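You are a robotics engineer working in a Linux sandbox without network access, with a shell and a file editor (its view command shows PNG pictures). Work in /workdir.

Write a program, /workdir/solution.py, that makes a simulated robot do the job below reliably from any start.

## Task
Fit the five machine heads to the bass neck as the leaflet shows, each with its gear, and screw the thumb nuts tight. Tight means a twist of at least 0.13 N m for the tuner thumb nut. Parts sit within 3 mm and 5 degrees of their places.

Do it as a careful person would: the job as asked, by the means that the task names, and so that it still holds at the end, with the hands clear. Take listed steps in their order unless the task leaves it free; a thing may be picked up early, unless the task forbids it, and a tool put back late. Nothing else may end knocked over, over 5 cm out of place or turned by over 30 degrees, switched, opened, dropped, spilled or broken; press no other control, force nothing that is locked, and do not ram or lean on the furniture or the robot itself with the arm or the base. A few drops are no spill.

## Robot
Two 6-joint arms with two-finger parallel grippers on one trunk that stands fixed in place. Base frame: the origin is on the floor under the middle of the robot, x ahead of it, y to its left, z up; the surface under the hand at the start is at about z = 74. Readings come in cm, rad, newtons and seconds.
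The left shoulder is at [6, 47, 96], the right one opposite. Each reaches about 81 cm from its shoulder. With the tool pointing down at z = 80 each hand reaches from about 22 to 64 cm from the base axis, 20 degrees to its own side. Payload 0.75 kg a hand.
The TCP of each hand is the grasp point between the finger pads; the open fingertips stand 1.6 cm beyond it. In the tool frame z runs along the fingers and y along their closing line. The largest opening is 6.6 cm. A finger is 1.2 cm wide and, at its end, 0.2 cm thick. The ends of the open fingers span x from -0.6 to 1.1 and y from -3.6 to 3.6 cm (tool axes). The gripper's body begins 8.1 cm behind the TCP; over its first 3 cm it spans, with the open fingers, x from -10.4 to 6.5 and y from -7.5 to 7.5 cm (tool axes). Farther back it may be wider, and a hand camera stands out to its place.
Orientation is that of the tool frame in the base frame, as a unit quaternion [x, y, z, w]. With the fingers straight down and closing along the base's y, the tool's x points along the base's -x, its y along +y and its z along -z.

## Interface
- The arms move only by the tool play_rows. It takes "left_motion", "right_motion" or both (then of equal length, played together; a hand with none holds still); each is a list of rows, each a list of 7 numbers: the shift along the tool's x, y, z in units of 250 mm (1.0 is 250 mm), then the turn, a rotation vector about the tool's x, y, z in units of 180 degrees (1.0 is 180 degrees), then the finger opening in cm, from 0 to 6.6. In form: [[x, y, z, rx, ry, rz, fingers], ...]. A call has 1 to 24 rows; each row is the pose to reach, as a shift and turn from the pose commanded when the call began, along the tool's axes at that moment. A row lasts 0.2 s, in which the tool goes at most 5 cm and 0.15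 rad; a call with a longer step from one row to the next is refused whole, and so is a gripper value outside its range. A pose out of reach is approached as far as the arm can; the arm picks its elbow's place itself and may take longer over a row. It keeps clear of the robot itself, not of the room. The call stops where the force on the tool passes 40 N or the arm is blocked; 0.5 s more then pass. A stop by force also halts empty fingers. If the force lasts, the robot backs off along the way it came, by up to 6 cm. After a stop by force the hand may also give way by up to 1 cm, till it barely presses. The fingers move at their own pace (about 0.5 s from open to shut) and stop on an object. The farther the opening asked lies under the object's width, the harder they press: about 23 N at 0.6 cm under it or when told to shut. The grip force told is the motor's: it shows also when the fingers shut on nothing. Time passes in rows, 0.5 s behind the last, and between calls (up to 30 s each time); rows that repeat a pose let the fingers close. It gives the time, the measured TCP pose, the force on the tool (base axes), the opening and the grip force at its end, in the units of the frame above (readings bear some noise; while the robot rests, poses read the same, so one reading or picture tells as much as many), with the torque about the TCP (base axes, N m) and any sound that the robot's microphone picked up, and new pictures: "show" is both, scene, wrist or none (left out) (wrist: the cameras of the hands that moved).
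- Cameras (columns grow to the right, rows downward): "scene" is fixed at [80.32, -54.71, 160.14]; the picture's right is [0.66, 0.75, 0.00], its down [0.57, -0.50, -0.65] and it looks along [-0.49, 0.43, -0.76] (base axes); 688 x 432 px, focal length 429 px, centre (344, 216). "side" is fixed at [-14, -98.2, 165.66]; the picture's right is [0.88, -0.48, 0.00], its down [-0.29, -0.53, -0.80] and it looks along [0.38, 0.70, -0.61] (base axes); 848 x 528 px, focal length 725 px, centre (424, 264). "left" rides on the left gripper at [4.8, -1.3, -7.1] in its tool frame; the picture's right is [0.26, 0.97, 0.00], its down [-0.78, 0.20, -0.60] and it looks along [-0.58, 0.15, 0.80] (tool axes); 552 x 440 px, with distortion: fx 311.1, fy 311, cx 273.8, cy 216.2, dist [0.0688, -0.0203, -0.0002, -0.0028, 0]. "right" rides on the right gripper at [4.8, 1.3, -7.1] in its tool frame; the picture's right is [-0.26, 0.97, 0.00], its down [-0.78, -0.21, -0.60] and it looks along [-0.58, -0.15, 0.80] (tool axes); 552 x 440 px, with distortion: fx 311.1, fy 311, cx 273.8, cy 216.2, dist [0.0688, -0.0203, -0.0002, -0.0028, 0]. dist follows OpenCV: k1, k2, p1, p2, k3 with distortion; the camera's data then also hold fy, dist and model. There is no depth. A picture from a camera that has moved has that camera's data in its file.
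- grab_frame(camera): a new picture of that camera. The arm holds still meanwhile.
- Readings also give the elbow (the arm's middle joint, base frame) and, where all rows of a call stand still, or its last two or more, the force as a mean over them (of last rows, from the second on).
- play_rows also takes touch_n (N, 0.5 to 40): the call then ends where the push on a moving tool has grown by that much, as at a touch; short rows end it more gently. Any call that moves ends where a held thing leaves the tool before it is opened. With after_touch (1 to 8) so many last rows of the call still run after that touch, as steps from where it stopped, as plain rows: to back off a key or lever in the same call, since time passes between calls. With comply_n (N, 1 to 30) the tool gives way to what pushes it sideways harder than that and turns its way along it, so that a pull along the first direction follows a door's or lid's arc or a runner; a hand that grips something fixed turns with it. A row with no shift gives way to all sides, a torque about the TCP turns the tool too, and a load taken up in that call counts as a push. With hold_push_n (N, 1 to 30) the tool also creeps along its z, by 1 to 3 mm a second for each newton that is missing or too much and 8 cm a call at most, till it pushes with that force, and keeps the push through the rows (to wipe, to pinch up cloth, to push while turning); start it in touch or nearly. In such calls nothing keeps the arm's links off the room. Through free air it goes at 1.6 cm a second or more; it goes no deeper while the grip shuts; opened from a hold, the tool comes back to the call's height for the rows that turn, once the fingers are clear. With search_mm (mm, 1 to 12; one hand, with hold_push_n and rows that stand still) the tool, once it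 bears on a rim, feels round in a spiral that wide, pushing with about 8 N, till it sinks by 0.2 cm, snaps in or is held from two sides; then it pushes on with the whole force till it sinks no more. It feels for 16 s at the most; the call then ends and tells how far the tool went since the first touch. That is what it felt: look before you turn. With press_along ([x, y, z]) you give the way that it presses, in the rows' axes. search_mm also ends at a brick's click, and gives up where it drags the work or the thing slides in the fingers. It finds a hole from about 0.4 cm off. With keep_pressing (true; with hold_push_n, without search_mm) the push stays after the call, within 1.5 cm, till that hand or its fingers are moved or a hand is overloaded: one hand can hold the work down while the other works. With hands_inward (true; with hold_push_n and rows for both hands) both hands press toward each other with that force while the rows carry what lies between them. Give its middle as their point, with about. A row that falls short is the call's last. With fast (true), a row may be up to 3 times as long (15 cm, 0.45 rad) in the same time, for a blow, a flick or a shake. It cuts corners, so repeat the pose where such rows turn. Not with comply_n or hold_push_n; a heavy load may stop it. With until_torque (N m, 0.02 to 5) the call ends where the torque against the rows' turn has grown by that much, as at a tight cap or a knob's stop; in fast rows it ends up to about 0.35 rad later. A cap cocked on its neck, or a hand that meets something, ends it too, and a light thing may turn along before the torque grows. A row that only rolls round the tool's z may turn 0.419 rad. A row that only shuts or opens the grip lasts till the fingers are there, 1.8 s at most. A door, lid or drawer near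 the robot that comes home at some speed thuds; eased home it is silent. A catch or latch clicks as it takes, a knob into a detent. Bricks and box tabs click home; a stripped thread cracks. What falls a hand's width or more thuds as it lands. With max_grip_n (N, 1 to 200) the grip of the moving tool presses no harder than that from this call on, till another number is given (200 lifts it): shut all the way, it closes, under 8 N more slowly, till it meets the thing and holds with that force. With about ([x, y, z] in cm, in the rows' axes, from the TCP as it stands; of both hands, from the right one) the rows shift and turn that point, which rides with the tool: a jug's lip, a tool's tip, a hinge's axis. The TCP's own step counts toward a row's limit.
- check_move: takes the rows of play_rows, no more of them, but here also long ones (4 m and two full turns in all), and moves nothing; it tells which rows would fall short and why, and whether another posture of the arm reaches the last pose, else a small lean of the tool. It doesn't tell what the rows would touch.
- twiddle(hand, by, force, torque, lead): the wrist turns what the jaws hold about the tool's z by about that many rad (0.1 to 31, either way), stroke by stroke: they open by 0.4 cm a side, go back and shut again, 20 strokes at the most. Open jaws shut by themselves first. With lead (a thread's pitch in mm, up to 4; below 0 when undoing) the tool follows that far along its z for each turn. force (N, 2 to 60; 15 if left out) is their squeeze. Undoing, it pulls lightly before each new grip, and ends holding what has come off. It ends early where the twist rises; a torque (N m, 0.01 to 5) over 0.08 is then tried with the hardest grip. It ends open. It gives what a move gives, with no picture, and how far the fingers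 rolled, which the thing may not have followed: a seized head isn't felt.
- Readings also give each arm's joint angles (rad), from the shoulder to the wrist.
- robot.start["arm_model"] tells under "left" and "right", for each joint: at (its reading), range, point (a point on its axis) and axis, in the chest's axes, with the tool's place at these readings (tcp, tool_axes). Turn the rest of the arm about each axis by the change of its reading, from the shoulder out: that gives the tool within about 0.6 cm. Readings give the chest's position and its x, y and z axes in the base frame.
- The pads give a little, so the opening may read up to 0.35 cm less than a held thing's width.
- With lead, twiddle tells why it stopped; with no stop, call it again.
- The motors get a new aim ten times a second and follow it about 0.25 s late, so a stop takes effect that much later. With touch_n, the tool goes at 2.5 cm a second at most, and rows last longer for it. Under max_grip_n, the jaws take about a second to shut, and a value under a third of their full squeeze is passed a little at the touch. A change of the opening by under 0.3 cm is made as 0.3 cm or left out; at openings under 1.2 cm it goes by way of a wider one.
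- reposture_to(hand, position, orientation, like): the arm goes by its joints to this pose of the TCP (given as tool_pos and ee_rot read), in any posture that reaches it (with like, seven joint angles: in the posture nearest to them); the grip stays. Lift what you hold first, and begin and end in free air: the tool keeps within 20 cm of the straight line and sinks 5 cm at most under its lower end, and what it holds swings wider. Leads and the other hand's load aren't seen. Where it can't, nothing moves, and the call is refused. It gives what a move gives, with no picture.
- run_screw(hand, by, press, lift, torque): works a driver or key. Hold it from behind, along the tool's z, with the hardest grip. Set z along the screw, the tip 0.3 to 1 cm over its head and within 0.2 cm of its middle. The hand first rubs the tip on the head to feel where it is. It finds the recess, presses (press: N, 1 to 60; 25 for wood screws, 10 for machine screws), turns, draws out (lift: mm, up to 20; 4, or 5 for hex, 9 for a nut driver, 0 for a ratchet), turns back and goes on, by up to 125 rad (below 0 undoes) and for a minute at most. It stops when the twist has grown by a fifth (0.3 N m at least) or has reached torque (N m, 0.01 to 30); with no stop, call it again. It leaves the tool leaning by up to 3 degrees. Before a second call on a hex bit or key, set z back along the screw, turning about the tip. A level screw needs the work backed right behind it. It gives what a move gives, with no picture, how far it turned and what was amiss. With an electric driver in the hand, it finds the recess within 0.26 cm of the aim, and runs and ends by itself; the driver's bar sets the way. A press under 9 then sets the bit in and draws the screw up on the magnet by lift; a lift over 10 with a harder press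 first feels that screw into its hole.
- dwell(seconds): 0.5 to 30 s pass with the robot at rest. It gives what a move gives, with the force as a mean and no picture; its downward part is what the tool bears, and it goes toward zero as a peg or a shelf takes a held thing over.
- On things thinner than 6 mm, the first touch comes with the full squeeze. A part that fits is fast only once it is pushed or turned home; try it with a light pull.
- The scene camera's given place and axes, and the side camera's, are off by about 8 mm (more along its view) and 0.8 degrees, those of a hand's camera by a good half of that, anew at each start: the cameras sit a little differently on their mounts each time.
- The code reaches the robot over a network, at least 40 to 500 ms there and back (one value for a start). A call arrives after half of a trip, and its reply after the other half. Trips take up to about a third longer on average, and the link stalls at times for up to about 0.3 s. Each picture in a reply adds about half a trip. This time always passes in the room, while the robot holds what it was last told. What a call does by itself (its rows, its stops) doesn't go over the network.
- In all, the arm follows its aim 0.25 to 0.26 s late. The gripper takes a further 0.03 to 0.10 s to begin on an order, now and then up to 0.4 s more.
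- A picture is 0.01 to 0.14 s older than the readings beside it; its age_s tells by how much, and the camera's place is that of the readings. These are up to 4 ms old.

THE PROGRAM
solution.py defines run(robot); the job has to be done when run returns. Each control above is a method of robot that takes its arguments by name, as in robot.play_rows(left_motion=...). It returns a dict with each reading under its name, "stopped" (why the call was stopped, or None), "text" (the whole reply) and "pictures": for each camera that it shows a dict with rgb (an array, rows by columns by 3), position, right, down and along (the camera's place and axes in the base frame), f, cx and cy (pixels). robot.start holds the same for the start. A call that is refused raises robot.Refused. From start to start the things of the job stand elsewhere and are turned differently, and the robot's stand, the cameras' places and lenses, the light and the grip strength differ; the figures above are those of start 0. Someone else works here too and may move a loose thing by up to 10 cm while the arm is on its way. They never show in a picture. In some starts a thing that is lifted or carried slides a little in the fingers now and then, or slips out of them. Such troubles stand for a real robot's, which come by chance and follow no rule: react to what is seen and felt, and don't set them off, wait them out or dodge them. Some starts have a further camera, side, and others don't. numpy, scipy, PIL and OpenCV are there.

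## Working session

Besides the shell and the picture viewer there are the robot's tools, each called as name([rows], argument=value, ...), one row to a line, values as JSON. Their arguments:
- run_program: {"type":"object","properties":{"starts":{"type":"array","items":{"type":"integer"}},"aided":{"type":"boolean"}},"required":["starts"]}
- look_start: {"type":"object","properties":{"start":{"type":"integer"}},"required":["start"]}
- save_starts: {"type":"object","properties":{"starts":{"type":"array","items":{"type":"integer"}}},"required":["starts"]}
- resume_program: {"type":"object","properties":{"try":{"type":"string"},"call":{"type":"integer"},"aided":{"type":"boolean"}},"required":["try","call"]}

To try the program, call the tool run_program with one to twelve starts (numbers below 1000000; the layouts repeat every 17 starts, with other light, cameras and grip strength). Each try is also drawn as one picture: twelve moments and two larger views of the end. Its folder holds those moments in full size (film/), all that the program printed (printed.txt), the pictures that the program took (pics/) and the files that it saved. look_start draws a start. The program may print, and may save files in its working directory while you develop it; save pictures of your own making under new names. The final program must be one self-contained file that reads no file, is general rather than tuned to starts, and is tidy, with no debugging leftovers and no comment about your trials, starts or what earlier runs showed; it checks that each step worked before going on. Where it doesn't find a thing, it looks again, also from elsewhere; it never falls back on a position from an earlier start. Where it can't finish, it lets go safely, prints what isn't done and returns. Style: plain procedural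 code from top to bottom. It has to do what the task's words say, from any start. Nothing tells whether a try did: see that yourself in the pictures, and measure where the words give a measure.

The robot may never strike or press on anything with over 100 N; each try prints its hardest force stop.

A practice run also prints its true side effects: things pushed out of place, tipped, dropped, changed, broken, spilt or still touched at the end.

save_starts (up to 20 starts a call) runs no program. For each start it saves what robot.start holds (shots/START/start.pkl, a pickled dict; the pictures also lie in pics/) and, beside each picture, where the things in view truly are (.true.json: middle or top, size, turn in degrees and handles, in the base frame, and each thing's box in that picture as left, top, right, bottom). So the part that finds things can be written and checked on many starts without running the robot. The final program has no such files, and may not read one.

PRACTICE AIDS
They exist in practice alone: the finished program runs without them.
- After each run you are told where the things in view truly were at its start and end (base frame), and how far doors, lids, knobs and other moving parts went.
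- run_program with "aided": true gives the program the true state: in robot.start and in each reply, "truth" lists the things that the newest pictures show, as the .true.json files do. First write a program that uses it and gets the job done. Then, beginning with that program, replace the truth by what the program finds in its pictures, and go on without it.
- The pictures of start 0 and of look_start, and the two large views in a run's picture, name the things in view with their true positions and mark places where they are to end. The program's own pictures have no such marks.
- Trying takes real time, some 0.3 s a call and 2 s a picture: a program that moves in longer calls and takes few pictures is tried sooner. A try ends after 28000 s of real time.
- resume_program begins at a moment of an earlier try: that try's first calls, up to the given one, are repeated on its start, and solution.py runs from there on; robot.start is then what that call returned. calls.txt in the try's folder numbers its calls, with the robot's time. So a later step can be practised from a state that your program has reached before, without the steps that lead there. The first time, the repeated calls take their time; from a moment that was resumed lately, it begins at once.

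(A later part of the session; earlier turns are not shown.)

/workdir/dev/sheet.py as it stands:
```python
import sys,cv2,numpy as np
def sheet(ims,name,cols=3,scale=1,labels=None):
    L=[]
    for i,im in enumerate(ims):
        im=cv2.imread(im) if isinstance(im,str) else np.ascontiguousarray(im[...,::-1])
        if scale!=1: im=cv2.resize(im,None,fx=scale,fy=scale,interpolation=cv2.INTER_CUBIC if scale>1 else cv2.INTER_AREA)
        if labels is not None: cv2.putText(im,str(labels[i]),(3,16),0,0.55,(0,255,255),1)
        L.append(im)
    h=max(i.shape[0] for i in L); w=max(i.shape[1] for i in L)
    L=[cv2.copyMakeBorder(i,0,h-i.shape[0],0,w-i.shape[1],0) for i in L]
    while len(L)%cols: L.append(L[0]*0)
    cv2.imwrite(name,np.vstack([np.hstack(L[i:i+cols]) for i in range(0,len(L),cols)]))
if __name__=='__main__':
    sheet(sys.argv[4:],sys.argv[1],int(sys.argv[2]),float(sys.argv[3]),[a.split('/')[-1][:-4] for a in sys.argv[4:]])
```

View /workdir/runs/059_start302/film.png

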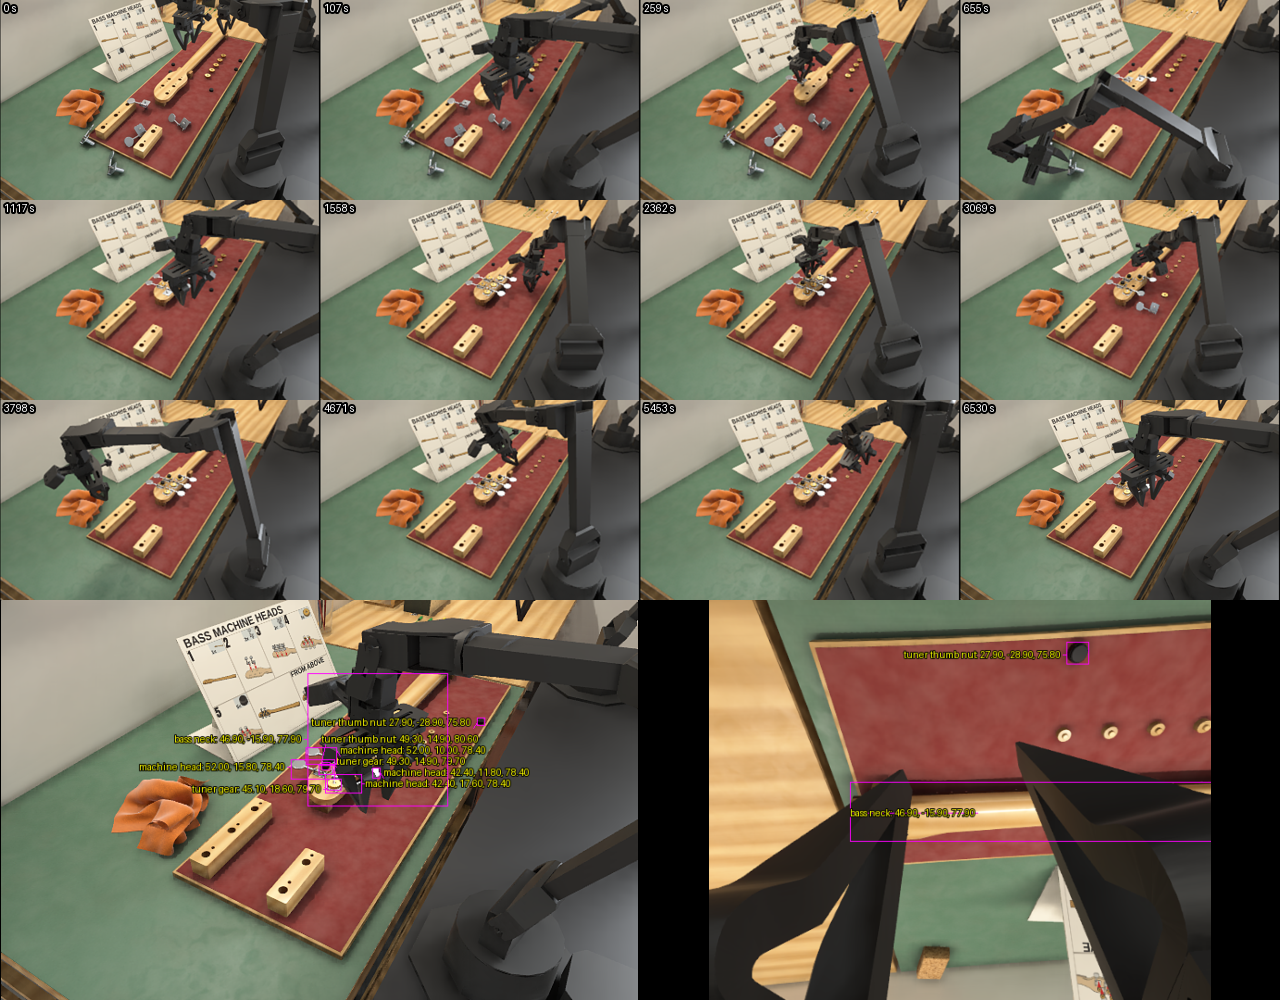

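```bash
cd /workdir && ls runs/059_start302 | head; ls runs/059_start302/pics | wc -l; sed -n 1,400p src/80_job.py
```

```text
calls.txt
film
film.png
pics
printed.txt
solution.py
1650


# ---------------------------------------------------------------- the job

# Height over the headstock at which each part ends, and at which the fingers bring it.
HEAD.level, HEAD.release, HEAD.insert = 0.0, 0.0, insert_head
GEAR.level, GEAR.release, GEAR.insert = 0.17, 1.0, insert_gear
NUT.level, NUT.release, NUT.insert = 0.87, 1.36, insert_nut


def seat_pose(shape, seat, height):
    base = shifted(SEATS[seat], job.neck) if shape is HEAD else pose(p=[*fitted(HEAD, seat).T[:2, 3], NECK_TOP])
    return shifted(base, height * UP)


def sits(part, seat, height):
    """Whether a part is on this seat, and at most this much higher than it is to end."""
    goal = seat_pose(part.shape, seat, part.shape.level)
    off = middle_of(part) - apply(goal, part.shape.middle)
    square = gap(part.T, goal)[1] < 0.12 if part.shape is HEAD else abs(part.T[2, 2]) > 0.95
    return square and norm(off[:2]) < 0.45 and -0.4 < off[2] < height


def take_as_fitted(part, seat):
    goal = seat_pose(part.shape, seat, part.shape.level)
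    yaw = turn_of(inv(goal) @ part.T)[2]
    part.T = pose(goal[:3, :3] @ rot_z(yaw), [*part.T[:2, 3], goal[2, 3]]) if part.shape is HEAD else goal
    part.seat = seat


def check_seat(part, seat, hand, height):
    """Look from two sides, or more if in doubt, whether a part is on its seat, at most this much too high."""
    shape, goal, views = part.shape, seat_pose(part.shape, seat, part.shape.level), []
    spread = [0.3, 0.3, 0.5] + 3 * [0.05 if shape is HEAD else 0.02]
    for _ in range(3):
        views = look(hand, apply(goal, shape.middle), 16 if shape is HEAD else 13, 2, earlier=views)
        T, quality = refit(part, views, spread, (10, 8, 6, 4, 3, 2), shifted(goal, 0.25 * UP))
        [keep(v, 'seat', H=T, shape=shape.look) for v in views[-2:]]; print('SEAT', shape.name, seat, (T - goal)[:3, 3].round(2), np.degrees(turn_of(inv(goal) @ T)).round(1), 'q %.2f' % quality)  # DEV
        if quality > 0.45 and (shape is not GEAR or shows_brass(views, goal)):
            part.T = T
            if sits(part, seat, height):
                return True
    return False


def shows_brass(views, T):
    """Whether any picture shows brass without glare where a gear would be at this pose."""
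    pixels = [likeness(view, "matt brass")[silhouette(view, M @ T, GEAR) > hidden(view)] for view, M in on_board(views)]
    return any(like.sum() > 0.12 * len(like) for like in pixels)


def lay_aside(hand):
    """Put the held part down on the mat: as it can rest there if the hand can manage that, or else as it hangs."""
    arm, part = job.arm[hand], job.arm[hand].part
    try:
        lift(hand, pose(p=NECK_TOP * UP), part.shape.release + part.shape.rise)
    except Trouble:
        withdraw(hand)
    bearing = np.arctan2(*(arm.read[:3, 3] - shoulder(hand))[1::-1])
    hanging = [axes_for(lean, bearing, bearing + roll) @ arm.hold[:3, :3]
               for lean in (0.1, 0.45) for roll in (-1, 0, 1)]
    for rests, height in [(part.shape.rests, 0.2), (hanging, 0.2), (hanging, 1.5)]:
        places = shifted(resting_places(part, rests), height * UP)
        costs, poses = easiest(part.shape, [(hand, actual_grasp(hand))], places, obstacles(), 3)
        if np.isfinite(costs).any():
            break
    else:
        raise Trouble("there is no place to lay the %s down" % part.shape.name)
    travel(hand, shifted(poses[costs.argmin(), 0], 3 * UP) @ inv(arm.hold))
    try:
        lower(hand, poses[costs.argmin(), 0], 0.0, 0, 0.4)
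    finally:
        let_go(hand)


def free_hands():
    """After a mishap: lay down what a hand still holds, look for what it has lost, and draw the hands back."""
    for hand, arm in job.arm.items():
        if arm.part and arm.opening == 0 and set_fingers(hand, 0) > arm.part.shape.thinnest:
            lay_aside(hand)
        lost, arm.part = arm.part, None
        below = np.array([*apply(tool(hand), TIP)[:2], MAT_TOP + 2])
        forget([lost])
        if room(tool(hand)[None], gripper_points(arm.width), obstacles())[0] < 1:
            set_fingers(hand, min(max(arm.opening, arm.width + 1), WIDE))
            withdraw(hand)
        if lost:
            list_parts(look(hand, below, 25, 3), lost.shape, below[:2] - 13, below[:2] + 13)


def recover(trouble):
    print("Trying again:", trouble)
    if not isinstance(trouble, Trouble): print('BUG', __import__('traceback').format_exc())  # DEV
    for _ in range(5):
        try:
            return free_hands()
        except MISHAPS as further:
            print("And then:", further)
            if not isinstance(further, Trouble): print('BUG', __import__('traceback').format_exc())  # DEV
    raise Trouble("the hands can't be freed")


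def reach_cost(part, solids):
    return pick_costs(part, all_choices(part.shape), solids)[0].min()


def paddle_poses(nut, way):
    """Poses of a machine head in which its paddle hangs behind the nut, with its face toward it."""
    facing = [np.stack([-UP, np.cross(z, -UP), z], 1) for z in (way, -way)]
    middles = [middle_of(nut) - 1.6 * way + 1.45 * UP + aside * np.cross(way, UP) for aside in (-0.35, 0.35)]
    spins = SPINS[np.r_[-6:7:2], :3, :3]
    return [pose(R, middle - R @ PADDLE) for middle in middles for face in facing for R in face @ spins]


def plan_shove(nut, later):
    """The machine head, the grasp, the head's pose and the shift that best push a nut to where a hand can take it."""
    choices, heads, best = all_choices(HEAD), loose(HEAD), (np.inf, None, None, None)
    picks = [pick_costs(head, choices, obstacles(head))[0] + 3 * (1 - head.quality) for head in heads]
    solids, body = obstacles(nut), skin(HEAD.solids, 0.7)
    for way, length in ((way, length) for way in circle(1, 16) for length in (5, 8, 11)):
        shifts = np.linspace(0, length, length + 1)[:, None] * way
        if distance(solids[len(BENCH):], middle_of(nut) + shifts[2:]).min() < 1.3:
            continue
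        there = reach_cost(SimpleNamespace(shape=NUT, T=shifted(nut.T, shifts[-1])), solids + later) + 0.05 * length
        swept = np.vstack([shifts, UP, 2 * UP, 3 * UP])[:, None]
        starts = np.array([T for T in paddle_poses(nut, way)
                           if there < best[0] and distance(solids[len(BENCH):], apply(T, body) + swept).min() > 0.4])
        if len(starts) and heads:
            costs = [easiest(HEAD, choices, shifted(starts, by), solids, 3)[0] for by in shifts[[0, length // 2, -1]]]
            total = there + np.max(costs, 0) + np.array(picks)[:, None]
            head, start, k = np.unravel_index(total.argmin(), total.shape)
            if total.min() < best[0]:
                step = SimpleNamespace(hand=choices[k][0], grasp=choices[k][1], end=starts[start])
                best = total.min(), heads[head], step, shifts[-1]
    if np.isinf(best[0]):
        raise Trouble("the thumb nut can't be pushed anywhere")
    print('SHOVE', job.robot.n, best[0], best[2].hand, best[2].grasp.name, middle_of(best[1]).round(1), best[2].end[:3, 3].round(1), best[3].round(1))  # DEV
    return best[1:]


def shove(nut, later):
    """Push a nut that no hand can get at over the mat, with the paddle of a machine head."""
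    head, step, shift = plan_shove(nut, later)
    inspect(head)
    step.start = head.T
    if np.isinf(pick_costs(head, [(step.hand, step.grasp)], obstacles(head))[0][0]):
        raise Trouble("the machine head lies otherwise than it seemed")
    pick(head, step)
    carry(step.hand, step.end, 3)
    for share, height in (0, 1), (0, 0), (0.5, 0), (1, 0), (0.9, 3):
        lower(step.hand, shifted(step.end, share * shift), height)
        keep(snap(step.hand), 'shove', held=job.arm[step.hand].hold, shape='metal')  # DEV
    nut.T = shifted(nut.T, shift - 0.55 * unit(shift))
    lay_aside(step.hand)


def set_aside(part):
    """Move a part to a free place on the mat."""
    step = plan(part, None)
    part.seat = None
    pick(part, step)
    put_down(step.hand, step.end)


def free_parts(shape):
    """Move the gears or nuts that are out of reach, and those that the fitted machine heads would put out of reach."""
    later = [solid for seat in SEATS for solid in placed(seat, HEAD.solids)]
    for attempt in range(6):
        if attempt % 2 == 0 and len(loose(shape)) < missing(shape):
            survey([shape])
        for part in loose(shape):
            now, then = reach_cost(part, FURNITURE), reach_cost(part, FURNITURE + later)
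            if then >= max(now + 0.3, 1.2) and middle_of(part)[2] < NECK_TOP:
                print('CLEAR?', middle_of(part).round(1), now, then)  # DEV
                try:
                    inspect(part)
                    if shape is NUT and np.isinf(reach_cost(part, FURNITURE)):
                        shove(part, later)
                    else:
                        set_aside(part)
                    inspect(part)
                except MISHAPS as trouble:
                    recover(trouble)


def in_the_way(part):
    """The seats without a nut whose machine heads must come off to take a part from the mat, or to push a nut with."""
    if part.shape is HEAD or middle_of(part)[2] > NECK_TOP - 1 or reach_cost(part, obstacles(part)) < 2:
        return []
    heads = {seat: fitted(HEAD, seat) for seat in range(len(SEATS))}
    apart = {seat: norm(apply(heads[seat].T, PADDLE) - middle_of(part)) for seat in heads if not fitted(NUT, seat)}
    bare = sorted(apart, key=apart.get)
    costs = [reach_cost(part, FURNITURE + solids_of([heads[seat] for seat in heads if seat not in bare[:count]]))
             for count in range(4)]
    for count in (1, 2, 3):
        if costs[count] < min(costs[0] - 0.3, 2 + count):
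            return bare[:count]
    if part.shape is NUT and np.isinf(costs[0]):
        return bare[:1] + [seat for seat in bare[1:2] if apart[seat] < 8]
    return []


def uncover(part, seats):
    """Take the gears, by their upper half, and the machine heads off these seats. Then move the part out of the way."""
    job.undone, part.tries = job.undone + 1, 0
    for shape, higher in (GEAR, 0.25), (HEAD, 0.0):
        for other in filter(None, [fitted(shape, seat) for seat in seats]):
            print('UNCOVER', job.robot.n, other.shape.name, other.seat)  # DEV
            other.T = shifted(other.T, higher * UP)
            set_aside(other)
            inspect(other)
    free_parts(part.shape)


def bring(part, seat):
    """Take a loose part to a seat, by way of the mat if it needs another grasp."""
    shape = part.shape
    for _ in range(5):
        inspect(part)
        for free in range(len(SEATS)):
            if not fitted(shape, free) and sits(part, free, 0.25 if shape is not NUT else 0.75):
                return take_as_fitted(part, free)
        seats = in_the_way(part) if job.undone < 5 else []
        if seats:
            return uncover(part, seats)
        step = plan(part, seat_pose(shape, seat, shape.release))
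        print('PLAN', job.robot.n, 't%.0f' % job.reply['clock'], shape.name, seat, step.hand, step.grasp.name, np.degrees(np.arcsin(step.grasp.T[2, 0] if step.grasp.name != 'post' else 0)).round(), step.start[:3, 3].round(1), 'tilt', np.degrees(np.arccos(step.start[2, 2].clip(-1, 1))).round(), step.end[:3, 3].round(1), step.cost.round(2), 'q %.2f' % part.quality)  # DEV
        pick(part, step)
        if step.last:
            job.failed.append((step.hand, step.end @ step.grasp.T))
            shape.insert(step.hand, step.end, seat)
            job.failed.pop()
            if not check_seat(part, seat, step.hand, 0.25 if shape is HEAD else 0.75):
                raise Trouble("the %s doesn't sit right" % shape.name)
            return take_as_fitted(part, seat)
        put_down(step.hand, step.end)


def urgency(part, seat):
    """Near parts come first and those that gave trouble last, but one that is in the way on the seat before all."""
    return -1 if norm(middle_of(part) - SEATS[seat][:3, 3]) < 3 else norm(middle_of(part) - HEADSTOCK) + 15 * part.tries


def fit_part(shape, seat, attempt):
    """Try to get a part onto a seat. A lost nut is looked for early, while the machine heads can still come off."""
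    if all(part.tries > 2 for part in loose(shape)) or shape is NUT and attempt < 3 and len(loose(NUT)) < missing(NUT):
        survey([shape])
    if loose(shape):
        part = min(loose(shape), key=lambda p: urgency(p, seat))
        part.tries += 1
        bring(part, seat)


def finish_nut(seat):
    """Screw the nut on a seat tight. If that fails, see whether it is still on its stud."""
    nut = fitted(NUT, seat)
    try:
        if check_seat(nut, seat, tighten(nut, seat), 0.28):
            print("The thumb nut at hole %d is tight: %.2f N m." % (seat + 1, max(nut.slips)))
            take_as_fitted(nut, seat)
            return job.tight.add(seat)
    except Trouble as trouble:
        recover(trouble)
    if not check_seat(nut, seat, nearer_hand(middle_of(nut)), 0.75):
        nut.seat = None


def to_do():
    """The steps that remain, in the leaflet's order, each as a shape and a seat."""
    return [(shape, seat) for shape in (HEAD, GEAR, NUT) for seat in range(len(SEATS))
            if (seat not in job.tight if shape is NUT else not fitted(shape, seat))]


def begin(robot):
    job.robot, job.random = robot, np.random.default_rng(0)
    job.parts, job.failed, job.tight, job.neck = [], [], set(), np.zeros(3)
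    job.surveys = job.undone = 0
    job.arm = {hand: SimpleNamespace(calibration=np.r_[np.zeros(12), SEARCH_FROM, np.zeros(3)], views=[],
                                     information=np.diag(CALIBRATION_SPREAD ** -2.0), casts=[np.zeros(3)],
                                     glare=[], opening=WIDE, way=np.zeros(6), bias=np.zeros(6), part=None, hold=None)
               for hand in SIDE}
    note(robot.start)
    for arm in job.arm.values():
        arm.aim = arm.read


def get_ready():
    """Calibrate both arms on the board and list the parts."""
    for hand in 2 * list(SIDE):
        if not job.arm[hand].views:
            park(OTHER[hand])
            if find_board(hand):
                calibrate_arm(hand)
    if not all(arm.views for arm in job.arm.values()):
        raise Trouble("the cameras don't find the headstock")
    survey([HEAD, GEAR, NUT])
    for a in job.arm.values(): a.views = a.views[:1]  # DEV
    [print(p.shape.name, middle_of(p).round(1), round(p.quality, 2)) for p in job.parts]  # DEV


def assemble():
    attempts = Counter()
    while to_do():
        shape, seat = to_do()[0]
        checkpoint('%s%d_%d' % (shape.look, seat, attempts[shape.name, seat]))  # DEV
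        attempts[shape.name, seat] += 1
        if attempts[shape.name, seat] > 30:
            raise Trouble("the %s for hole %d can't be fitted" % (shape.name, seat + 1))
        try:
            if fitted(shape, seat):
                finish_nut(seat)
            else:
                fit_part(shape, seat, attempts[shape.name, seat])
        except MISHAPS as trouble:
            recover(trouble)


def run(robot):
    begin(robot)
    try:
        get_ready()
        checkpoint('over')  # DEV
        free_parts(NUT)
        assemble()
    except MISHAPS as trouble:
        print("Giving up:", trouble)
        if not isinstance(trouble, Trouble): print('BUG', __import__('traceback').format_exc())  # DEV
    for step in (free_hands, lambda: park("left"), lambda: park("right")):
        try:
            step()
        except MISHAPS as trouble:
            print("While clearing the hands:", trouble)
    for seat in range(len(SEATS)):
        lacking = ["no " + shape.name for shape in (HEAD, GEAR, NUT) if not fitted(shape, seat)]
        if seat not in job.tight:
            print("Not done at hole %d: %s" % (seat + 1, ", ".join(lacking) or "the thumb nut isn't tight"))
    if not to_do():
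        print("All five machine heads are on, each with its gear and a tight thumb nut.")
```

```bash
cd /workdir && cat src/55_find.py; cat dev/pics.py; head -3 runs/059_start302/calls.txt | cut -c1-250
```

```text
# ---------------------------------------------------------------- finding the parts

SEARCHED = (-20.2, -53), (19, 72)   # the bench from its near edge to the leaflet


def wood_cut(z):
    """A map of where the neck and the racks are at the level z."""
    grid = np.stack(np.meshgrid(np.arange(-10, 20, 0.2), np.arange(-55, 55, 0.2), [z]), -1)[:, :, 0]
    return (distance(WOOD, grid) < 0.1).astype(np.float32)


WOOD_CUTS = {z: wood_cut(z) for z in (77.8, 78.6, 79.1)}


def behind_wood(eye, points):
    """1 for each point that the neck or a rack hides from the eye."""
    behind = np.zeros(points.shape[:2], np.float32)
    for z, cut in WOOD_CUTS.items():
        share = (z - points[..., 2:]) / np.maximum(eye[2] - points[..., 2:], 0.1)
        crossing = (points + share * (eye - points))[..., :2]
        behind = np.maximum(behind, sample(cut, (crossing + [10, 55]) / 0.2) * (share[..., 0] > 0))
    return behind


def evidence(views, stuff, points, blur):
    """How much the pictures agree that each point is of this stuff."""
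    flat = points.reshape(len(points), -1, 3)
    total, count = np.zeros(flat.shape[:2], np.float32), np.zeros(flat.shape[:2], np.float32)
    for view in views:
        local = apply(inv(camera(view)), flat)
        pixels = project(view, local)
        seen = (in_frame(view, pixels) & (local[..., 2] > 4)) * (1 - sample(hidden(view).astype(np.float32), pixels))
        seen *= 1 - behind_wood(camera(view)[:3, 3], flat)
        like = cv2.GaussianBlur(likeness(view, stuff), (0, 0), blur * view.K[0, 0] / max(np.median(local[..., 2]), 10))
        total += seen * np.log(sample(like, pixels) + 0.08)
        count += seen
    return ((np.exp(total / np.maximum(count, 0.01)) - 0.08) * (count > 0.5)).reshape(points.shape[:-1])


def rivals(shape):
    """The known parts that leave no room for another of this shape: its like, and those that were seen clearly."""
    return [part for part in job.parts if part.shape is shape or part.seat is not None or part.quality > 0.65]


def candidates(views, shape, low, high):
    """Places in a stretch of the bench where such a part may lie, the likeliest first."""
    cell, low, high = 0.3, np.maximum(low, SEARCHED[0]), np.minimum(high, SEARCHED[1])
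    xs, ys, zs = np.arange(low[0], high[0], cell), np.arange(low[1], high[1], cell), np.arange(74.5, 80.6, 0.7)
    points = np.stack(np.meshgrid(xs, ys, zs, indexing="ij"), -1)
    height = distance(FURNITURE, points)
    field = evidence(views, shape.look, points, 0.15) * (height > 0.25) * (height < shape.size / 2)
    lying = solids_of([part for part in rivals(shape) if part.seat is None])
    field *= (distance(lying, points, 1.0) > 0.6).all(2, keepdims=True)
    field *= distance(solids_of([part for part in job.parts if part.seat is not None]), points, 1.0) > 0.6
    top = np.subtract(*(ndimage.gaussian_filter(field.max(2), shape.size * share / cell) for share in (0.25, 0.7)))
    peaks = np.argwhere((top == ndimage.maximum_filter(top, int(0.7 * shape.size / cell))) & (top > 0.06))
    levels = ndimage.gaussian_filter(field, [shape.size / 4 / cell] * 2 + [0.5]).argmax(2)
    return [points[i, j, levels[i, j]] for i, j in sorted(peaks, key=lambda p: -top[tuple(p)])]


def cover(views, shape, T):
    """How much of the part's silhouette has its look, and by how many pixels that outweighs the rest."""
    like = np.concatenate([likeness(view, shape.look)[silhouette(view, M @ T, shape) > hidden(view)]
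                           for view, M in views])
    return like.sum() / max(len(like), 1), (2 * like - 1).sum()


def guesses(views, shape, near, count):
    """Rough poses that put the part's core where the pictures show its look."""
    cell, half = 0.25, 32
    steps = np.arange(-half, half + 1) * cell
    grid = np.stack(np.meshgrid(steps, steps, steps, indexing="ij"), -1)
    field = evidence(views, shape.look, near + grid, 0.2).ravel()
    strides = np.array([len(steps) ** 2, len(steps), 1])
    reach = np.arange(-4, 5) * (2 if shape is HEAD else 1)
    shifts = corners(reach, reach, reach[1:-1] * 1.5).astype(int)
    cores = np.round((shape.core - shape.middle) @ np.swapaxes(shape.turns, 1, 2) / cell).astype(int)
    starts, moves = ((cores + half) @ strides).astype(np.int32), (shifts @ strides).astype(np.int32)
    lows = (shape.turns[:, 2] @ (np.vstack(shape.pieces)[::3] - shape.middle).T).min(1)
    scores = np.stack([field[starts + m].mean(1) for m in moves], 1)
    scores[near[2] + shifts[:, 2] * cell + lows[:, None] < TABLE_TOP - 0.5] = 0
    found = []
    for k in np.argsort(-scores.max(1))[:count]:
        R = shape.turns[k]
        found.append(pose(R, near + shifts[scores[k].argmax()] * cell - R @ shape.middle))
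    return found


def standing(shape, near):
    """The pose of a gear or nut that stands level on whatever is under this place."""
    pegs = [T for T in shape.usual if norm((T[:3, 3] - near)[:2]) < 1]
    line = near * [1, 1, 0] + np.arange(TABLE_TOP, near[2] + 0.3, 0.05)[:, None] * UP
    floor = line[distance(BENCH + WOOD, line) < 0.01, 2].max(initial=TABLE_TOP)
    return pegs[0] if pegs else pose(p=[*near[:2], floor])


def blanked(view, mask):
    return SimpleNamespace(**{**vars(view), "maps": {**view.maps, "hidden": mask | hidden(view)}})


def past_wood(view, z):
    """The view with the wood blanked out where it hides the level z."""
    C, (rows, columns) = camera(view), view.rgb.shape[:2]
    pixels = np.stack(np.meshgrid(np.arange(1, columns, 3), np.arange(1, rows, 3)), -1)
    behind = behind_wood(C[:3, 3], on_level(view, C, pixels, z).reshape(*pixels.shape[:2], 3))
    return blanked(view, (cv2.resize(behind, (columns, rows)) > 0.9).astype(np.uint8))


def past_paddles(view):
    """The view with the paddles of the fitted machine heads blanked out."""
    mask, M = hidden(view), inv(camera(view))
    for part in job.parts:
        if part.shape is HEAD and part.seat is not None:
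            mask = mask | cv2.dilate(silhouette(view, M @ part.T, OVERHANG), np.ones((7, 7), np.uint8))
    return blanked(view, mask)


def stands_out(views, T):
    """0 to 1: whether some picture shows a nut at T blacker, or less red, than its surroundings. Shadows stay red."""
    best = 0.0
    for view, M in views:
        whole = silhouette(view, M @ T, NUT)
        ring = cv2.dilate(whole, np.ones((15, 15), np.uint8)) > cv2.dilate(whole, np.ones((7, 7), np.uint8))
        inside, around = whole > hidden(view), ring > hidden(view)
        if inside.sum() > max(0.4 * whole.sum(), 20) and around.sum() > 10:
            like, red = likeness(view, NUT.look), tints(cv2.GaussianBlur(view.rgb * view.gains, (0, 0), 0.7))[0]
            greyest = np.percentile(red[inside], 25)
            blacker = ramp(like[inside].mean() - np.percentile(like[ring], 75), 0.2, 0.68) * ramp(greyest, 0.42, 0.28)
            best = max(best, blacker, ramp(np.percentile(red[around], 25) - greyest, 0.25, 0.45))
    return best


def buried(shape, T):
    return np.mean(distance(BENCH + WOOD, apply(T, shape.core)) < -0.25) > 0.35


def locate(views, shape, near, likely=()):
    """The pose of the part that lies near a place, and how well it fits (0 to 1). Standing level is preferred."""
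    views = [v for v in views if in_frame(v, project(v, apply(inv(camera(v)), near)), 20)]
    views = [past_wood(view, near[2]) for view in views] if shape is NUT else views
    sights, starts, best = on_board(views), [], (None, 0.0, -np.inf)
    if not views:
        return best[:2]
    rough = sorted(guesses(views, shape, near, 120), key=lambda T: -cover(sights, shape, T)[1])
    for T in [T for T in [*likely, *shape.usual] if norm(apply(T, shape.middle) - near) < shape.size] + rough:
        if len(starts) < (8 if shape is HEAD else 4) and all(gap(T, other)[1] > 0.5 for other, _, _ in starts):
            starts.append((T, shape.doubt, 0.0))
    if shape is not HEAD:
        starts.append((standing(shape, near), [1, 1, 0.02, 1e-3, 1e-3, 1e-3], 0.3))
    for T, spread, favour in starts:
        T, share = fit(shape, sights, T, spread, [10, 8, 6, 4, 3, 2])
        like, area = cover(sights, shape, T)
        merit = area * (0.5 + share) + favour * abs(area)
        if merit > best[2] and not buried(shape, T):
            best = T, min(share, like), merit
    return best[0], best[1] * (stands_out(sights, best[0]) if shape is NUT and best[1] > 0 else 1)


def shows_hole(views, T, z):
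    """Above zero if the pictures show a hole in the nut's end at z, below zero if they show none."""
    vote = 0.0
    for view, M in on_board(views):
        facing = -unit(apply(M @ T, [0, 0, z])) @ (M @ T)[:3, 2] * np.sign(z - NUT.middle[2])
        bright = view.rgb.mean(2, dtype=np.float32) + 3
        rings = project(view, apply(M @ T, [circle(0.12, 16, z), circle(0.52, 16, z)]))
        inner, outer = np.median(sample(bright, rings), 1)
        vote += max(facing - 0.2, 0) * (0.82 - inner / outer)
    return vote


def right_way_up(views, shape, T):
    """A gear has no top; a nut has its hole at the lower end."""
    over = turned(np.eye(4), [np.pi, 0, 0], shape.middle)
    T = T @ over if T[2, 2] < 0 and shape is not HEAD else T
    return T @ over if shape is NUT and shows_hole(views, T, 1.1) > shows_hole(views, T, 0) else T


def middle_of(part):
    return apply(part.T, part.shape.middle)


def nearer_hand(place):
    return min(SIDE, key=lambda hand: norm((shoulder(hand) - job.arm[hand].calibration[12:15] - place)[:2]))


def overlaps(shape, T, parts):
    return np.mean(distance(solids_of(parts), apply(T, shape.core)) < 0.35) > 0.15


def plausible(part, T):
    """Whether a part can be at this pose: on the bench and resting on something."""
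    gaps = distance(GROUND + part_solids(part), apply(T, np.vstack(part.shape.pieces)))
    return gaps.min() < 0.7 and SEARCHED[0][0] < apply(T, part.shape.middle)[0] < SEARCHED[1][0]


def loose(shape):
    return [part for part in job.parts if part.shape is shape and part.seat is None]


def missing(shape):
    """How many parts of this shape are not on their seats yet."""
    return len(SEATS) - sum(part.shape is shape and part.seat is not None for part in job.parts)


def forget(parts):
    job.parts = [part for part in job.parts if all(part is not gone for gone in parts)]


def list_parts(views, shape, low, high):
    """Add the parts of this shape that the pictures show in a stretch of the bench; of too many, the clearest stay."""
    views, tried = [past_paddles(view) for view in views], []
    for _ in range(2):
        places = [p for p in candidates(views, shape, low, high) if all(norm(p - old) > 0.5 for old in tried)][:12]
        tried += places
        for T, quality in sorted([locate(views, shape, p) for p in places], key=lambda found: -found[1]):
            quality += 0.15 * (quality > 0 and any(gap(T, usual)[0] < 0.5 for usual in shape.usual))
            part = SimpleNamespace(shape=shape, T=T, quality=quality, seat=None, tries=0, flats=0, slips=[], worked=[])
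            if quality > shape.faint and not overlaps(shape, T, rivals(shape)) and plausible(part, T):
                job.parts.append(part)
    forget(sorted(loose(shape), key=lambda part: -part.quality)[missing(shape) + (shape is HEAD):])


def search_headstock(shape):
    """As long as parts are lacking, look closely along the edges of the headstock, where the paddles hide the mat."""
    for x, y in [(-2, 10.5), (-2, 17), (10.5, 15)]:
        target = np.array([x, y, MAT_TOP + 0.5]) + job.random.uniform(-1, 1, 3) * [0.5, 2, 0]
        if sum(part.quality > 0.6 for part in loose(shape)) < missing(shape):
            views = look(nearer_hand(target), target, 16, 3)
            [keep(v, 'under') for v in views]  # DEV
            list_parts(views, shape, target[:2] - 8, target[:2] + 8)
            print('UNDER', target.round(1), [(middle_of(p).round(1), round(p.quality, 2)) for p in loose(shape)])  # DEV


def survey(shapes):
    """Look over the whole bench, each time from other places, and list the loose parts of these shapes anew."""
    views, again = [], job.surveys > 0
    job.surveys += 1
    for x, y in [(-10, 4), (-10, -12), (-10, -28), (10, -28), (10, -12), (10, 4),
                 (10, 21), (-10, 20), (-10, 37), (-10, 54), (8, 56), (9, 39)]:
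        target = np.array([x, y, MAT_TOP + 1]) + again * job.random.uniform(-4, 4, 3) * [1, 1, 0]
        try:
            views += look(nearer_hand(target), target, 30, 1, 0.7 if again else 0.45)
        except Trouble as trouble:
            print("Skipped a view:", trouble)
    [keep(v, 'survey') for v in views]  # DEV
    for shape in shapes:
        forget(loose(shape))
        list_parts(views, shape, *SEARCHED)
        if again and shape is not HEAD:
            search_headstock(shape)


def inspect(part):
    """Take a close look at a loose part and at the heads around it. If it isn't there, it is struck off the list."""
    shape, near = part.shape, middle_of(part)
    views = look(nearer_hand(near), near, 19 if shape is HEAD else 14, 3)
    T, part.quality = locate([past_paddles(view) for view in views], shape, near, [part.T])
    alike = [other for other in job.parts if other.shape is shape and other is not part]
    [keep(v, 'inspect', shape=shape.look, **({} if T is None else {'H': T})) for v in views]  # DEV
    seated = [other for other in alike if other.seat is not None]
    if part.quality < shape.clear or not plausible(part, T) or overlaps(shape, T, seated):
        forget([part])
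        list_parts(views, shape, near[:2] - 11, near[:2] + 11)
        raise Trouble("no %s lies where one was seen" % shape.name)
    sunk = 0 if shape is HEAD else max(-distance(BENCH, apply(T, shape.pieces[0])).min(), 0)
    part.T = shifted(right_way_up(views, shape, T), sunk * UP)
    forget([other for other in alike if overlaps(shape, other.T, [part])])
    if shape is HEAD:
        list_parts(views, HEAD, near[:2] - 9, near[:2] + 9)


def past_others(view, part):
    """The view with those parts blanked out that may stand in front of this one."""
    mask, M = hidden(view), inv(camera(view))
    for other in job.parts:
        apart = middle_of(other) - middle_of(part)
        if other is not part and apart[2] > -0.2 and norm(apart) < 12:
            mask = mask | cv2.dilate(silhouette(view, M @ other.T, other.shape), np.ones((9, 9), np.uint8))
    return blanked(view, mask)


def refit(part, views, spread, reaches=(6, 4, 3, 2), start=None):
    """The part's pose as these pictures have it, and whether they show it at all. The spread is in the board's axes."""
    sights = on_board([past_others(view, part) for view in views])
    T = part.T if start is None else start
    T, share = fit(part.shape, sights, T, spread, reaches, pose(p=apply(T, part.shape.middle)))
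    return T, min(share, cover(sights, part.shape, T)[0])
import sys,glob,cv2,numpy as np
sys.path.insert(0,'/workdir/dev')
from sheet import sheet
run,lo,hi,cols,sc=sys.argv[1],int(sys.argv[2]),int(sys.argv[3]),int(sys.argv[4]),float(sys.argv[5]); step=int(sys.argv[6]) if len(sys.argv)>6 else 1
fs=sorted((int(f.split('/')[-1].split('_')[0]),f) for f in glob.glob('/workdir/runs/%s/pics/*.png'%run))
fs=[x for x in fs if lo<=x[0]<=hi][::step]
sheet([cv2.resize(cv2.imread(f)[...,::-1],None,fx=sc,fy=sc,interpolation=cv2.INTER_AREA) for n,f in fs],'/workdir/v/a.png',cols,labels=[str(n) for n,f in fs]); print([n for n,f in fs])
1 3.0 s play_rows
2 5.5 s play_rows
3 6.4 s play_rows
```

```bash
cd /workdir && cat src/65_handle.py; ls runs/059_start302/film; ls runs/059_start302/pics | head -20
```

```text
# ---------------------------------------------------------------- picking up and putting down

PINCH = pose(p=TIP - 0.4 * UP)


def held_pose(hand):
    return tool(hand) @ job.arm[hand].hold


def grips(hand, grasp):
    """Whether the fingers stand as wide as this grasp needs."""
    return -min(0.5, grasp.width / 4) < job.arm[hand].width - grasp.width < 0.15


def note_hold(hand, T):
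    """The fingers have shut on a part at T, which has centred it between them."""
    arm = job.arm[hand]
    meant = inv(arm.grasp.T)
    arm.hold = shifted(meant, (inv(tool(hand)) @ T - meant)[:3, 3] * [1, 0, 1])
    arm.first = arm.hold  # DEV


def check_hold(hand):
    """Look at the part in the fingers and note how it sits there. Gives the picture.

    A machine head mirrors the wood, so only a very clear fit counts as long as it seems to sit as before.
    """
    arm, view = job.arm[hand], snap(hand)
    shape, sights = arm.part.shape, in_hand([view])
    fits = [fit(shape, sights, arm.hold, shape.slide, (4, 3, 2), PINCH)]
    steady = fits[0][1] > 0.47 and gap(fits[0][0], arm.hold)[1] < 0.17
    for swings in (np.linspace(-1, 1, 9), np.linspace(1.25, 2 * np.pi - 1.25, 16)):
        if shape is HEAD and max(share for _, share in fits) < 0.7:
            swung = [turned(arm.hold, [0, a, 0], PINCH[:3, 3]) for a in swings]
            fits += [fit(shape, sights, T, shape.slide, (10, 8, 6, 4, 3, 2), PINCH) for T in swung]
    hold, share = max(fits, key=lambda found: found[1] * cover(sights, shape, found[0])[0])
    n = len(outline(view, sights[0][1] @ hold, shape)[0])
    if n > (50 if shape is HEAD else 100) and share > (0.77 if shape is HEAD and steady else 0.5):
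        arm.hold = hold
    arm.part.T = held_pose(hand)
    keep(view, 'hold', held=arm.hold, shape=shape.look, first=arm.first); print('   hold n %d share %.2f like %.2f w %.2f' % (n, share, cover(sights, shape, arm.hold)[0], arm.width), (inv(arm.first) @ hold)[:3, 3].round(2), np.degrees(turn_of(inv(arm.first) @ hold)).round(1))  # DEV
    if not grips(hand, arm.grasp) or shape is HEAD and share <= 0.5 and not steady:
        raise Trouble("the %s has slipped in the fingers" % shape.name)
    return view


def actual_grasp(hand):
    arm = job.arm[hand]
    return SimpleNamespace(**{**vars(arm.grasp), "T": inv(arm.hold)})


def check_reach(hand, place):
    """Make sure that the part, as it now sits in the fingers, can still be brought to its place."""
    arm, grasp = job.arm[hand], actual_grasp(hand)
    solids = eased(obstacles(), 0.15)
    crooked = gap(grasp.T, arm.grasp.T)[1] > 0.1
    if slack(joints_for(hand, np.array([place, shifted(place, arm.part.shape.rise * UP)]) @ grasp.T)).min() < -0.03 or \
            crooked and np.isinf(grasp_costs(hand, [grasp], shifted(place, 0.2 * UP)[None], solids, 1)[0, 0]):
        raise Trouble("the %s sits too crooked in the fingers" % arm.part.shape.name)


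def pick(part, step):
    """Close in on the part, with a last look on the way, take it and lift it."""
    hand, grasp, shape, arm = step.hand, step.grasp, part.shape, job.arm[step.hand]
    part.T = step.start
    job.failed.append((hand, part.T @ grasp.T))
    park(OTHER[hand])
    travel(hand, backed(part.T @ grasp.T, 3), grasp.opening)
    for back in (2.0, 1.2):
        view = snap(hand)
        T, quality = refit(part, [view], shape.shift)
        keep(view, 'last', H=T, shape=shape.look); print('   last look q %.2f' % quality, (T - part.T)[:3, 3].round(2), np.degrees(gap(T, part.T)[1]).round(1))  # DEV
        if quality < 0.4 or gap(T, part.T)[0] > 0.7:
            raise Trouble("the %s no longer lies where it was seen" % shape.name)
        part.T = T
        move(hand, backed(part.T @ grasp.T, back), 0.5)
    move(hand, backed(part.T @ grasp.T, 0.5), 0.3)
    settle(hand, part.T @ grasp.T, 0.15)
    tell(hand, 'at part', part.T @ grasp.T)  # DEV
    set_fingers(hand, 0)
    tell(hand, 'shut', part.T @ grasp.T)  # DEV
    if not grips(hand, grasp):
        raise Trouble("the fingers missed the %s" % shape.name)
    arm.part, arm.grasp = part, grasp
    note_hold(hand, part.T)
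    try:
        move(hand, shifted(tool(hand), shape.lift * UP), 0.5)
    except Trouble:
        let_go(hand)
        raise
    if shape.lift < shape.rise:
        move(hand, backed(tool(hand), 2.5), 0.5)
    check_hold(hand)
    job.failed.pop()


def let_go(hand):
    """Open the fingers and draw them back."""
    arm = job.arm[hand]
    arm.part.T, arm.part = held_pose(hand), None
    set_fingers(hand, arm.grasp.opening)
    move(hand, backed(tool(hand), 3), 0.6)


def lower(hand, place, height, learn=0.6, step=0.3):
    """Bring the held part to a height over a place. Gives the height that it got to."""
    move(hand, shifted(place, height * UP) @ inv(job.arm[hand].hold), step, learn)
    tell(hand, 'lower %.2f got %s' % (height, (held_pose(hand) - place)[:3, 3].round(2)))  # DEV
    return held_pose(hand)[2, 3] - place[2, 3]


def lift(hand, place, height):
    """Raise the held part straight up until it is about this high over a place."""
    for extra in (0, 0.3, 0.6):
        short = height - (held_pose(hand) - place)[2, 3]
        if short > 0.25:
            move(hand, shifted(tool(hand), (short + extra) * UP), 0.3, 0)
            tell(hand, 'lift %.2f got %s' % (height, (held_pose(hand) - place)[:3, 3].round(2)))  # DEV


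def hover(hand, place, height):
    """Bring the held part well over a place and ease it down to the height."""
    for above in (0.2, 0.1, 0.0):
        lower(hand, place, height + above)
        if norm((held_pose(hand) - place)[:3, 3] - (height + above) * UP) < 0.1:
            break


def carry(hand, place, height):
    """Take the held part to a height over its place, and look how it sits in the fingers there."""
    check_reach(hand, place)
    travel(hand, shifted(place, height * UP) @ inv(job.arm[hand].hold))
    check_hold(hand)
    check_reach(hand, place)


def put_down(hand, place):
    """Lay the held part on the mat."""
    carry(hand, place, 3)
    lower(hand, place, 0.8, step=0.6)
    lower(hand, place, 0.0, 0)
    let_go(hand)


# ---------------------------------------------------------------- fitting the parts

# The step by which each part is lowered to feel for its hole or stud, and at how many spots it is tried.
HEAD.probe, GEAR.probe, NUT.probe = 0.3, 0.4, 0.5
HEAD.attempts, GEAR.attempts, NUT.attempts = 12, 14, 14
SPOTS = corners(np.arange(-15, 16) * 0.03, np.arange(-15, 16) * 0.03, [0])
STUD_SPREAD = [0.12, 0.12, 0.04, 0.002, 0.002, 0.02]   # how far a fitted head may seem to be from where it was seen


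def fitted(shape, seat):
    return next((part for part in job.parts if part.shape is shape and part.seat == seat), None)


def touch_down(hand, place, rim, top):
    """Lower the held part from over the top by short steps, until it is well past the rim or stands on something."""
    step = job.arm[hand].part.shape.probe
    hover(hand, place, top + 0.2)
    height = lower(hand, place, top + 0.1 - step, 0)
    for _ in range(6):
        if height < rim - 0.33:
            break
        before, height = height, lower(hand, place, max(height - step, rim - 0.25 - step), 0)
        if before - height < 0.04:
            break
    return height


def comes_off(hand, seat):
    """Lift the held part off what it stands on. A nut that has taken its thread brings the head along and goes back."""
    part, low = job.arm[hand].part, held_pose(hand)
    lift(hand, low, 0.85)
    if part.shape is not NUT:
        return True
    head, view, part.T = fitted(HEAD, seat), snap(hand), held_pose(hand)
    risen = shifted(head.T, (part.T - low)[2, 3] * UP)
    down, up = (refit(head, [view], STUD_SPREAD, start=T)[1] for T in (head.T, risen))
    keep(view, 'hangs', H=risen); print('   hangs? down %.2f up %.2f by %.2f' % (down, up, (risen - head.T)[2, 3]))  # DEV
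    if up <= down + 0.1 * (down > 0.2):
        return True
    lower(hand, low, 0.3)
    lower(hand, low, -0.15, 0)
    return False


def feel_in(hand, place, seat, rim, depth):
    """Try the held part wherever its hole or stud is likeliest to be, until it sinks this deep below the rim."""
    shape, misses, top = job.arm[hand].part.shape, [], rim
    for _ in range(shape.attempts):
        if shape is HEAD:
            find_neck(check_hold(hand))
            place = shifted(SEATS[seat], job.neck)
            check_reach(hand, shifted(place, 0.4 * UP))
        chance = np.exp(-0.5 * (norm(SPOTS, axis=1) / 0.16) ** 2)
        for miss in misses:
            chance *= 1 - 0.9 * np.exp(-0.5 * (norm((place[:3, 3] + SPOTS - miss)[:, :2], axis=1) / 0.08) ** 2)
        there = shifted(place, SPOTS[ndimage.gaussian_filter(chance.reshape(31, 31), 3).argmax()])
        height = touch_down(hand, there, rim, top)
        misses.append(held_pose(hand)[:3, 3])
        if height < rim - depth or not comes_off(hand, seat):
            print('IN', shape.name, 'after', len(misses) - 1, (held_pose(hand) - place)[:3, 3].round(2))  # DEV
            return there
        top = np.clip(height, rim, rim + 0.3)
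    raise Trouble("the %s doesn't go in" % shape.name)


def find_neck(view):
    """Note how far the neck has shifted in its rests, from the holes that this picture shows past the parts."""
    C, arm, shifts = camera(view), job.arm[view.hand], []
    covered = hidden(view).copy()
    for part in job.parts:
        if part.seat is not None or part is arm.part:
            covered |= silhouette(view, inv(C) @ part.T, part.shape)
    covered, spots = cv2.dilate(covered, np.ones((7, 7), np.uint8)), dark_spots(view)[:, :2]
    for k, hole in enumerate(HOLES[:10]):
        pixel = project(view, apply(inv(C), hole + job.neck))
        if in_frame(view, pixel, 10) and not covered[int(pixel[1]), int(pixel[0])]:
            pixel = min([pixel, *spots], key=lambda spot: norm(spot - pixel) or 12)
            for _ in range(2):
                pixel = None if pixel is None else hole_middle(view, C, k, pixel)
            if pixel is not None:
                shifts.append(on_level(view, C, pixel, NECK_TOP)[0] - hole)
    print('   holes', np.round(shifts, 2).tolist())  # DEV
    job.neck = np.median(shifts, 0) if shifts else job.neck


def insert_head(hand, place, seat):
    """Put the post through its hole and the pin into the small one; lower the head as far as the fingers can go."""
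    release = place[2, 3] - NECK_TOP
    carry(hand, place, HEAD.rise + 0.2 - release)
    lower(hand, place, 3.8 - release)
    place = feel_in(hand, place, seat, 3.1, 0.33)
    for height in (1.7, 0.9):
        lower(hand, place, height, 0.3)
    floor = max(-apply(inv(job.arm[hand].hold), gripper_points(job.arm[hand].width))[:, 2].min(), 0)
    for yaw in (0, 0.05, -0.05, 0.1, -0.1, 0):
        if lower(hand, place @ pose(rot_z(yaw)), floor - 0.2 - 3 * abs(yaw), 0, 0.15) < floor + 0.22:
            break
    let_go(hand)


def find_stud(view, seat):
    """The foot of a machine head's stud, as this picture has it."""
    head = fitted(HEAD, seat)
    T, quality = refit(head, [view], STUD_SPREAD)
    keep(view, 'stud', H=T); print('   stud q %.2f' % quality, (T - head.T)[:3, 3].round(2))  # DEV
    return (T if quality > 0.45 else head.T)[:3, 3]


def over_stud(hand, place, seat):
    """Bring the held gear or nut over a stud. Gives its place by where the picture shows that machine head."""
    rise = job.arm[hand].part.shape.rise
    carry(hand, place, rise)
    lower(hand, place, rise - 0.2)
    return shifted(place, find_stud(check_hold(hand), seat) - fitted(HEAD, seat).T[:3, 3])


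def insert_gear(hand, place, seat):
    """Thread the gear onto the stud and let it slide down; again if the fingers feel it still up on the shoulder."""
    arm = job.arm[hand]
    for _ in range(4):
        there = feel_in(hand, over_stud(hand, place, seat), seat, 0.5, 0.28)
        set_fingers(hand, arm.grasp.opening)
        settle(hand, shifted(there, 0.08 * UP) @ arm.grasp.T, 0.15)
        set_fingers(hand, arm.grasp.width - 0.8)
        tell(hand, 'feel gear', there @ arm.grasp.T)  # DEV
        if not grips(hand, arm.grasp):
            return let_go(hand)
        set_fingers(hand, 0)
        note_hold(hand, shifted(there, -0.18 * UP))
        lift(hand, place, GEAR.rise)
    raise Trouble("the gear doesn't slide down the stud")


00_0s.png
01_107s.png
02_259s.png
03_655s.png
04_1117s.png
05_1558s.png
06_2362s.png
07_3069s.png
08_3798s.png
09_4671s.png
10_5453s.png
11_6530s.png
000_left.json
000_left.png
000_right.json
000_right.png
000_scene.json
000_scene.png
000_side.json
000_side.png
004_left.json
004_left.png
006_left.json
006_left.png
009_left.json
009_left.png
012_left.json
012_left.png
015_left.json
015_left.png
017_left.json
017_left.png
```

```bash
cd /workdir && awk '$2>2300 && $2<3900' runs/059_start302/calls.txt | awk 'NR%25==0' | cut -c1-100; cat runs/059_start302/printed.txt | head -30
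```

```text
993 2349.7 s play_rows
1018 2407.2 s play_rows
1043 2455.4 s play_rows
1068 2519.9 s play_rows
1093 2612.6 s play_rows
1118 2689.9 s play_rows
1143 2741.8 s play_rows
1168 2799.4 s play_rows
1193 2874.1 s play_rows
1218 2923.8 s play_rows
1243 2984.6 s play_rows
1268 3069.6 s play_rows
1293 3154.0 s play_rows
1318 3199.1 s play_rows
1343 3249.3 s play_rows
1368 3295.0 s play_rows
1393 3348.7 s play_rows
1418 3426.5 s play_rows
1443 3490.6 s play_rows
1468 3567.9 s play_rows
1493 3637.0 s play_rows
1518 3715.6 s play_rows
1543 3784.0 s play_rows
1568 3869.4 s play_rows
Trying again: the fingers missed the machine head
Trying again: no machine head lies where one was seen
Trying again: the left hand was stopped: stopped in row 10 (left hand): the held thing left the tool; the commanded pose is now the measured one
Trying again: no machine head lies where one was seen
Trying again: the right hand was stopped: stopped in row 5 (right hand): the held thing left the tool; the commanded pose is now the measured one
The thumb nut at hole 1 is tight: 0.33 N m.
The thumb nut at hole 2 is tight: 0.31 N m.
The thumb nut at hole 3 is tight: 0.36 N m.
Trying again: no thumb nut lies where one was seen
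Trying again: the thumb nut can't be pushed anywhere
Trying again: the thumb nut can't be pushed anywhere
Trying again: the thumb nut can't be pushed anywhere
Trying again: the thumb nut can't be pushed anywhere
Trying again: the thumb nut can't be pushed anywhere
Trying again: the thumb nut can't be pushed anywhere
Trying again: no machine head lies where one was seen
Trying again: the gear has slipped in the fingers
Trying again: no gear lies where one was seen
Trying again: no gear lies where one was seen
Trying again: no gear lies where one was seen
Trying again: no gear lies where one was seen
Trying again: no gear lies where one was seen
Trying again: no gear lies where one was seen
Trying again: no gear lies where one was seen
Trying again: no gear lies where one was seen
Trying again: no gear lies where one was seen
Trying again: no gear lies where one was seen
Trying again: no gear lies where one was seen
Trying again: no gear lies where one was seen
Trying again: no gear lies where one was seen
```

```bash
cd /workdir && python3 dev/pics.py 059_start302 1120 1620 8 0.36 6
```

```text
[1129, 1228, 1241, 1254, 1266, 1290, 1311, 1324, 1338, 1351, 1364, 1390, 1405, 1435, 1457, 1472, 1486, 1499, 1511, 1525, 1538, 1550, 1565, 1578, 1591, 1605, 1619]
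```

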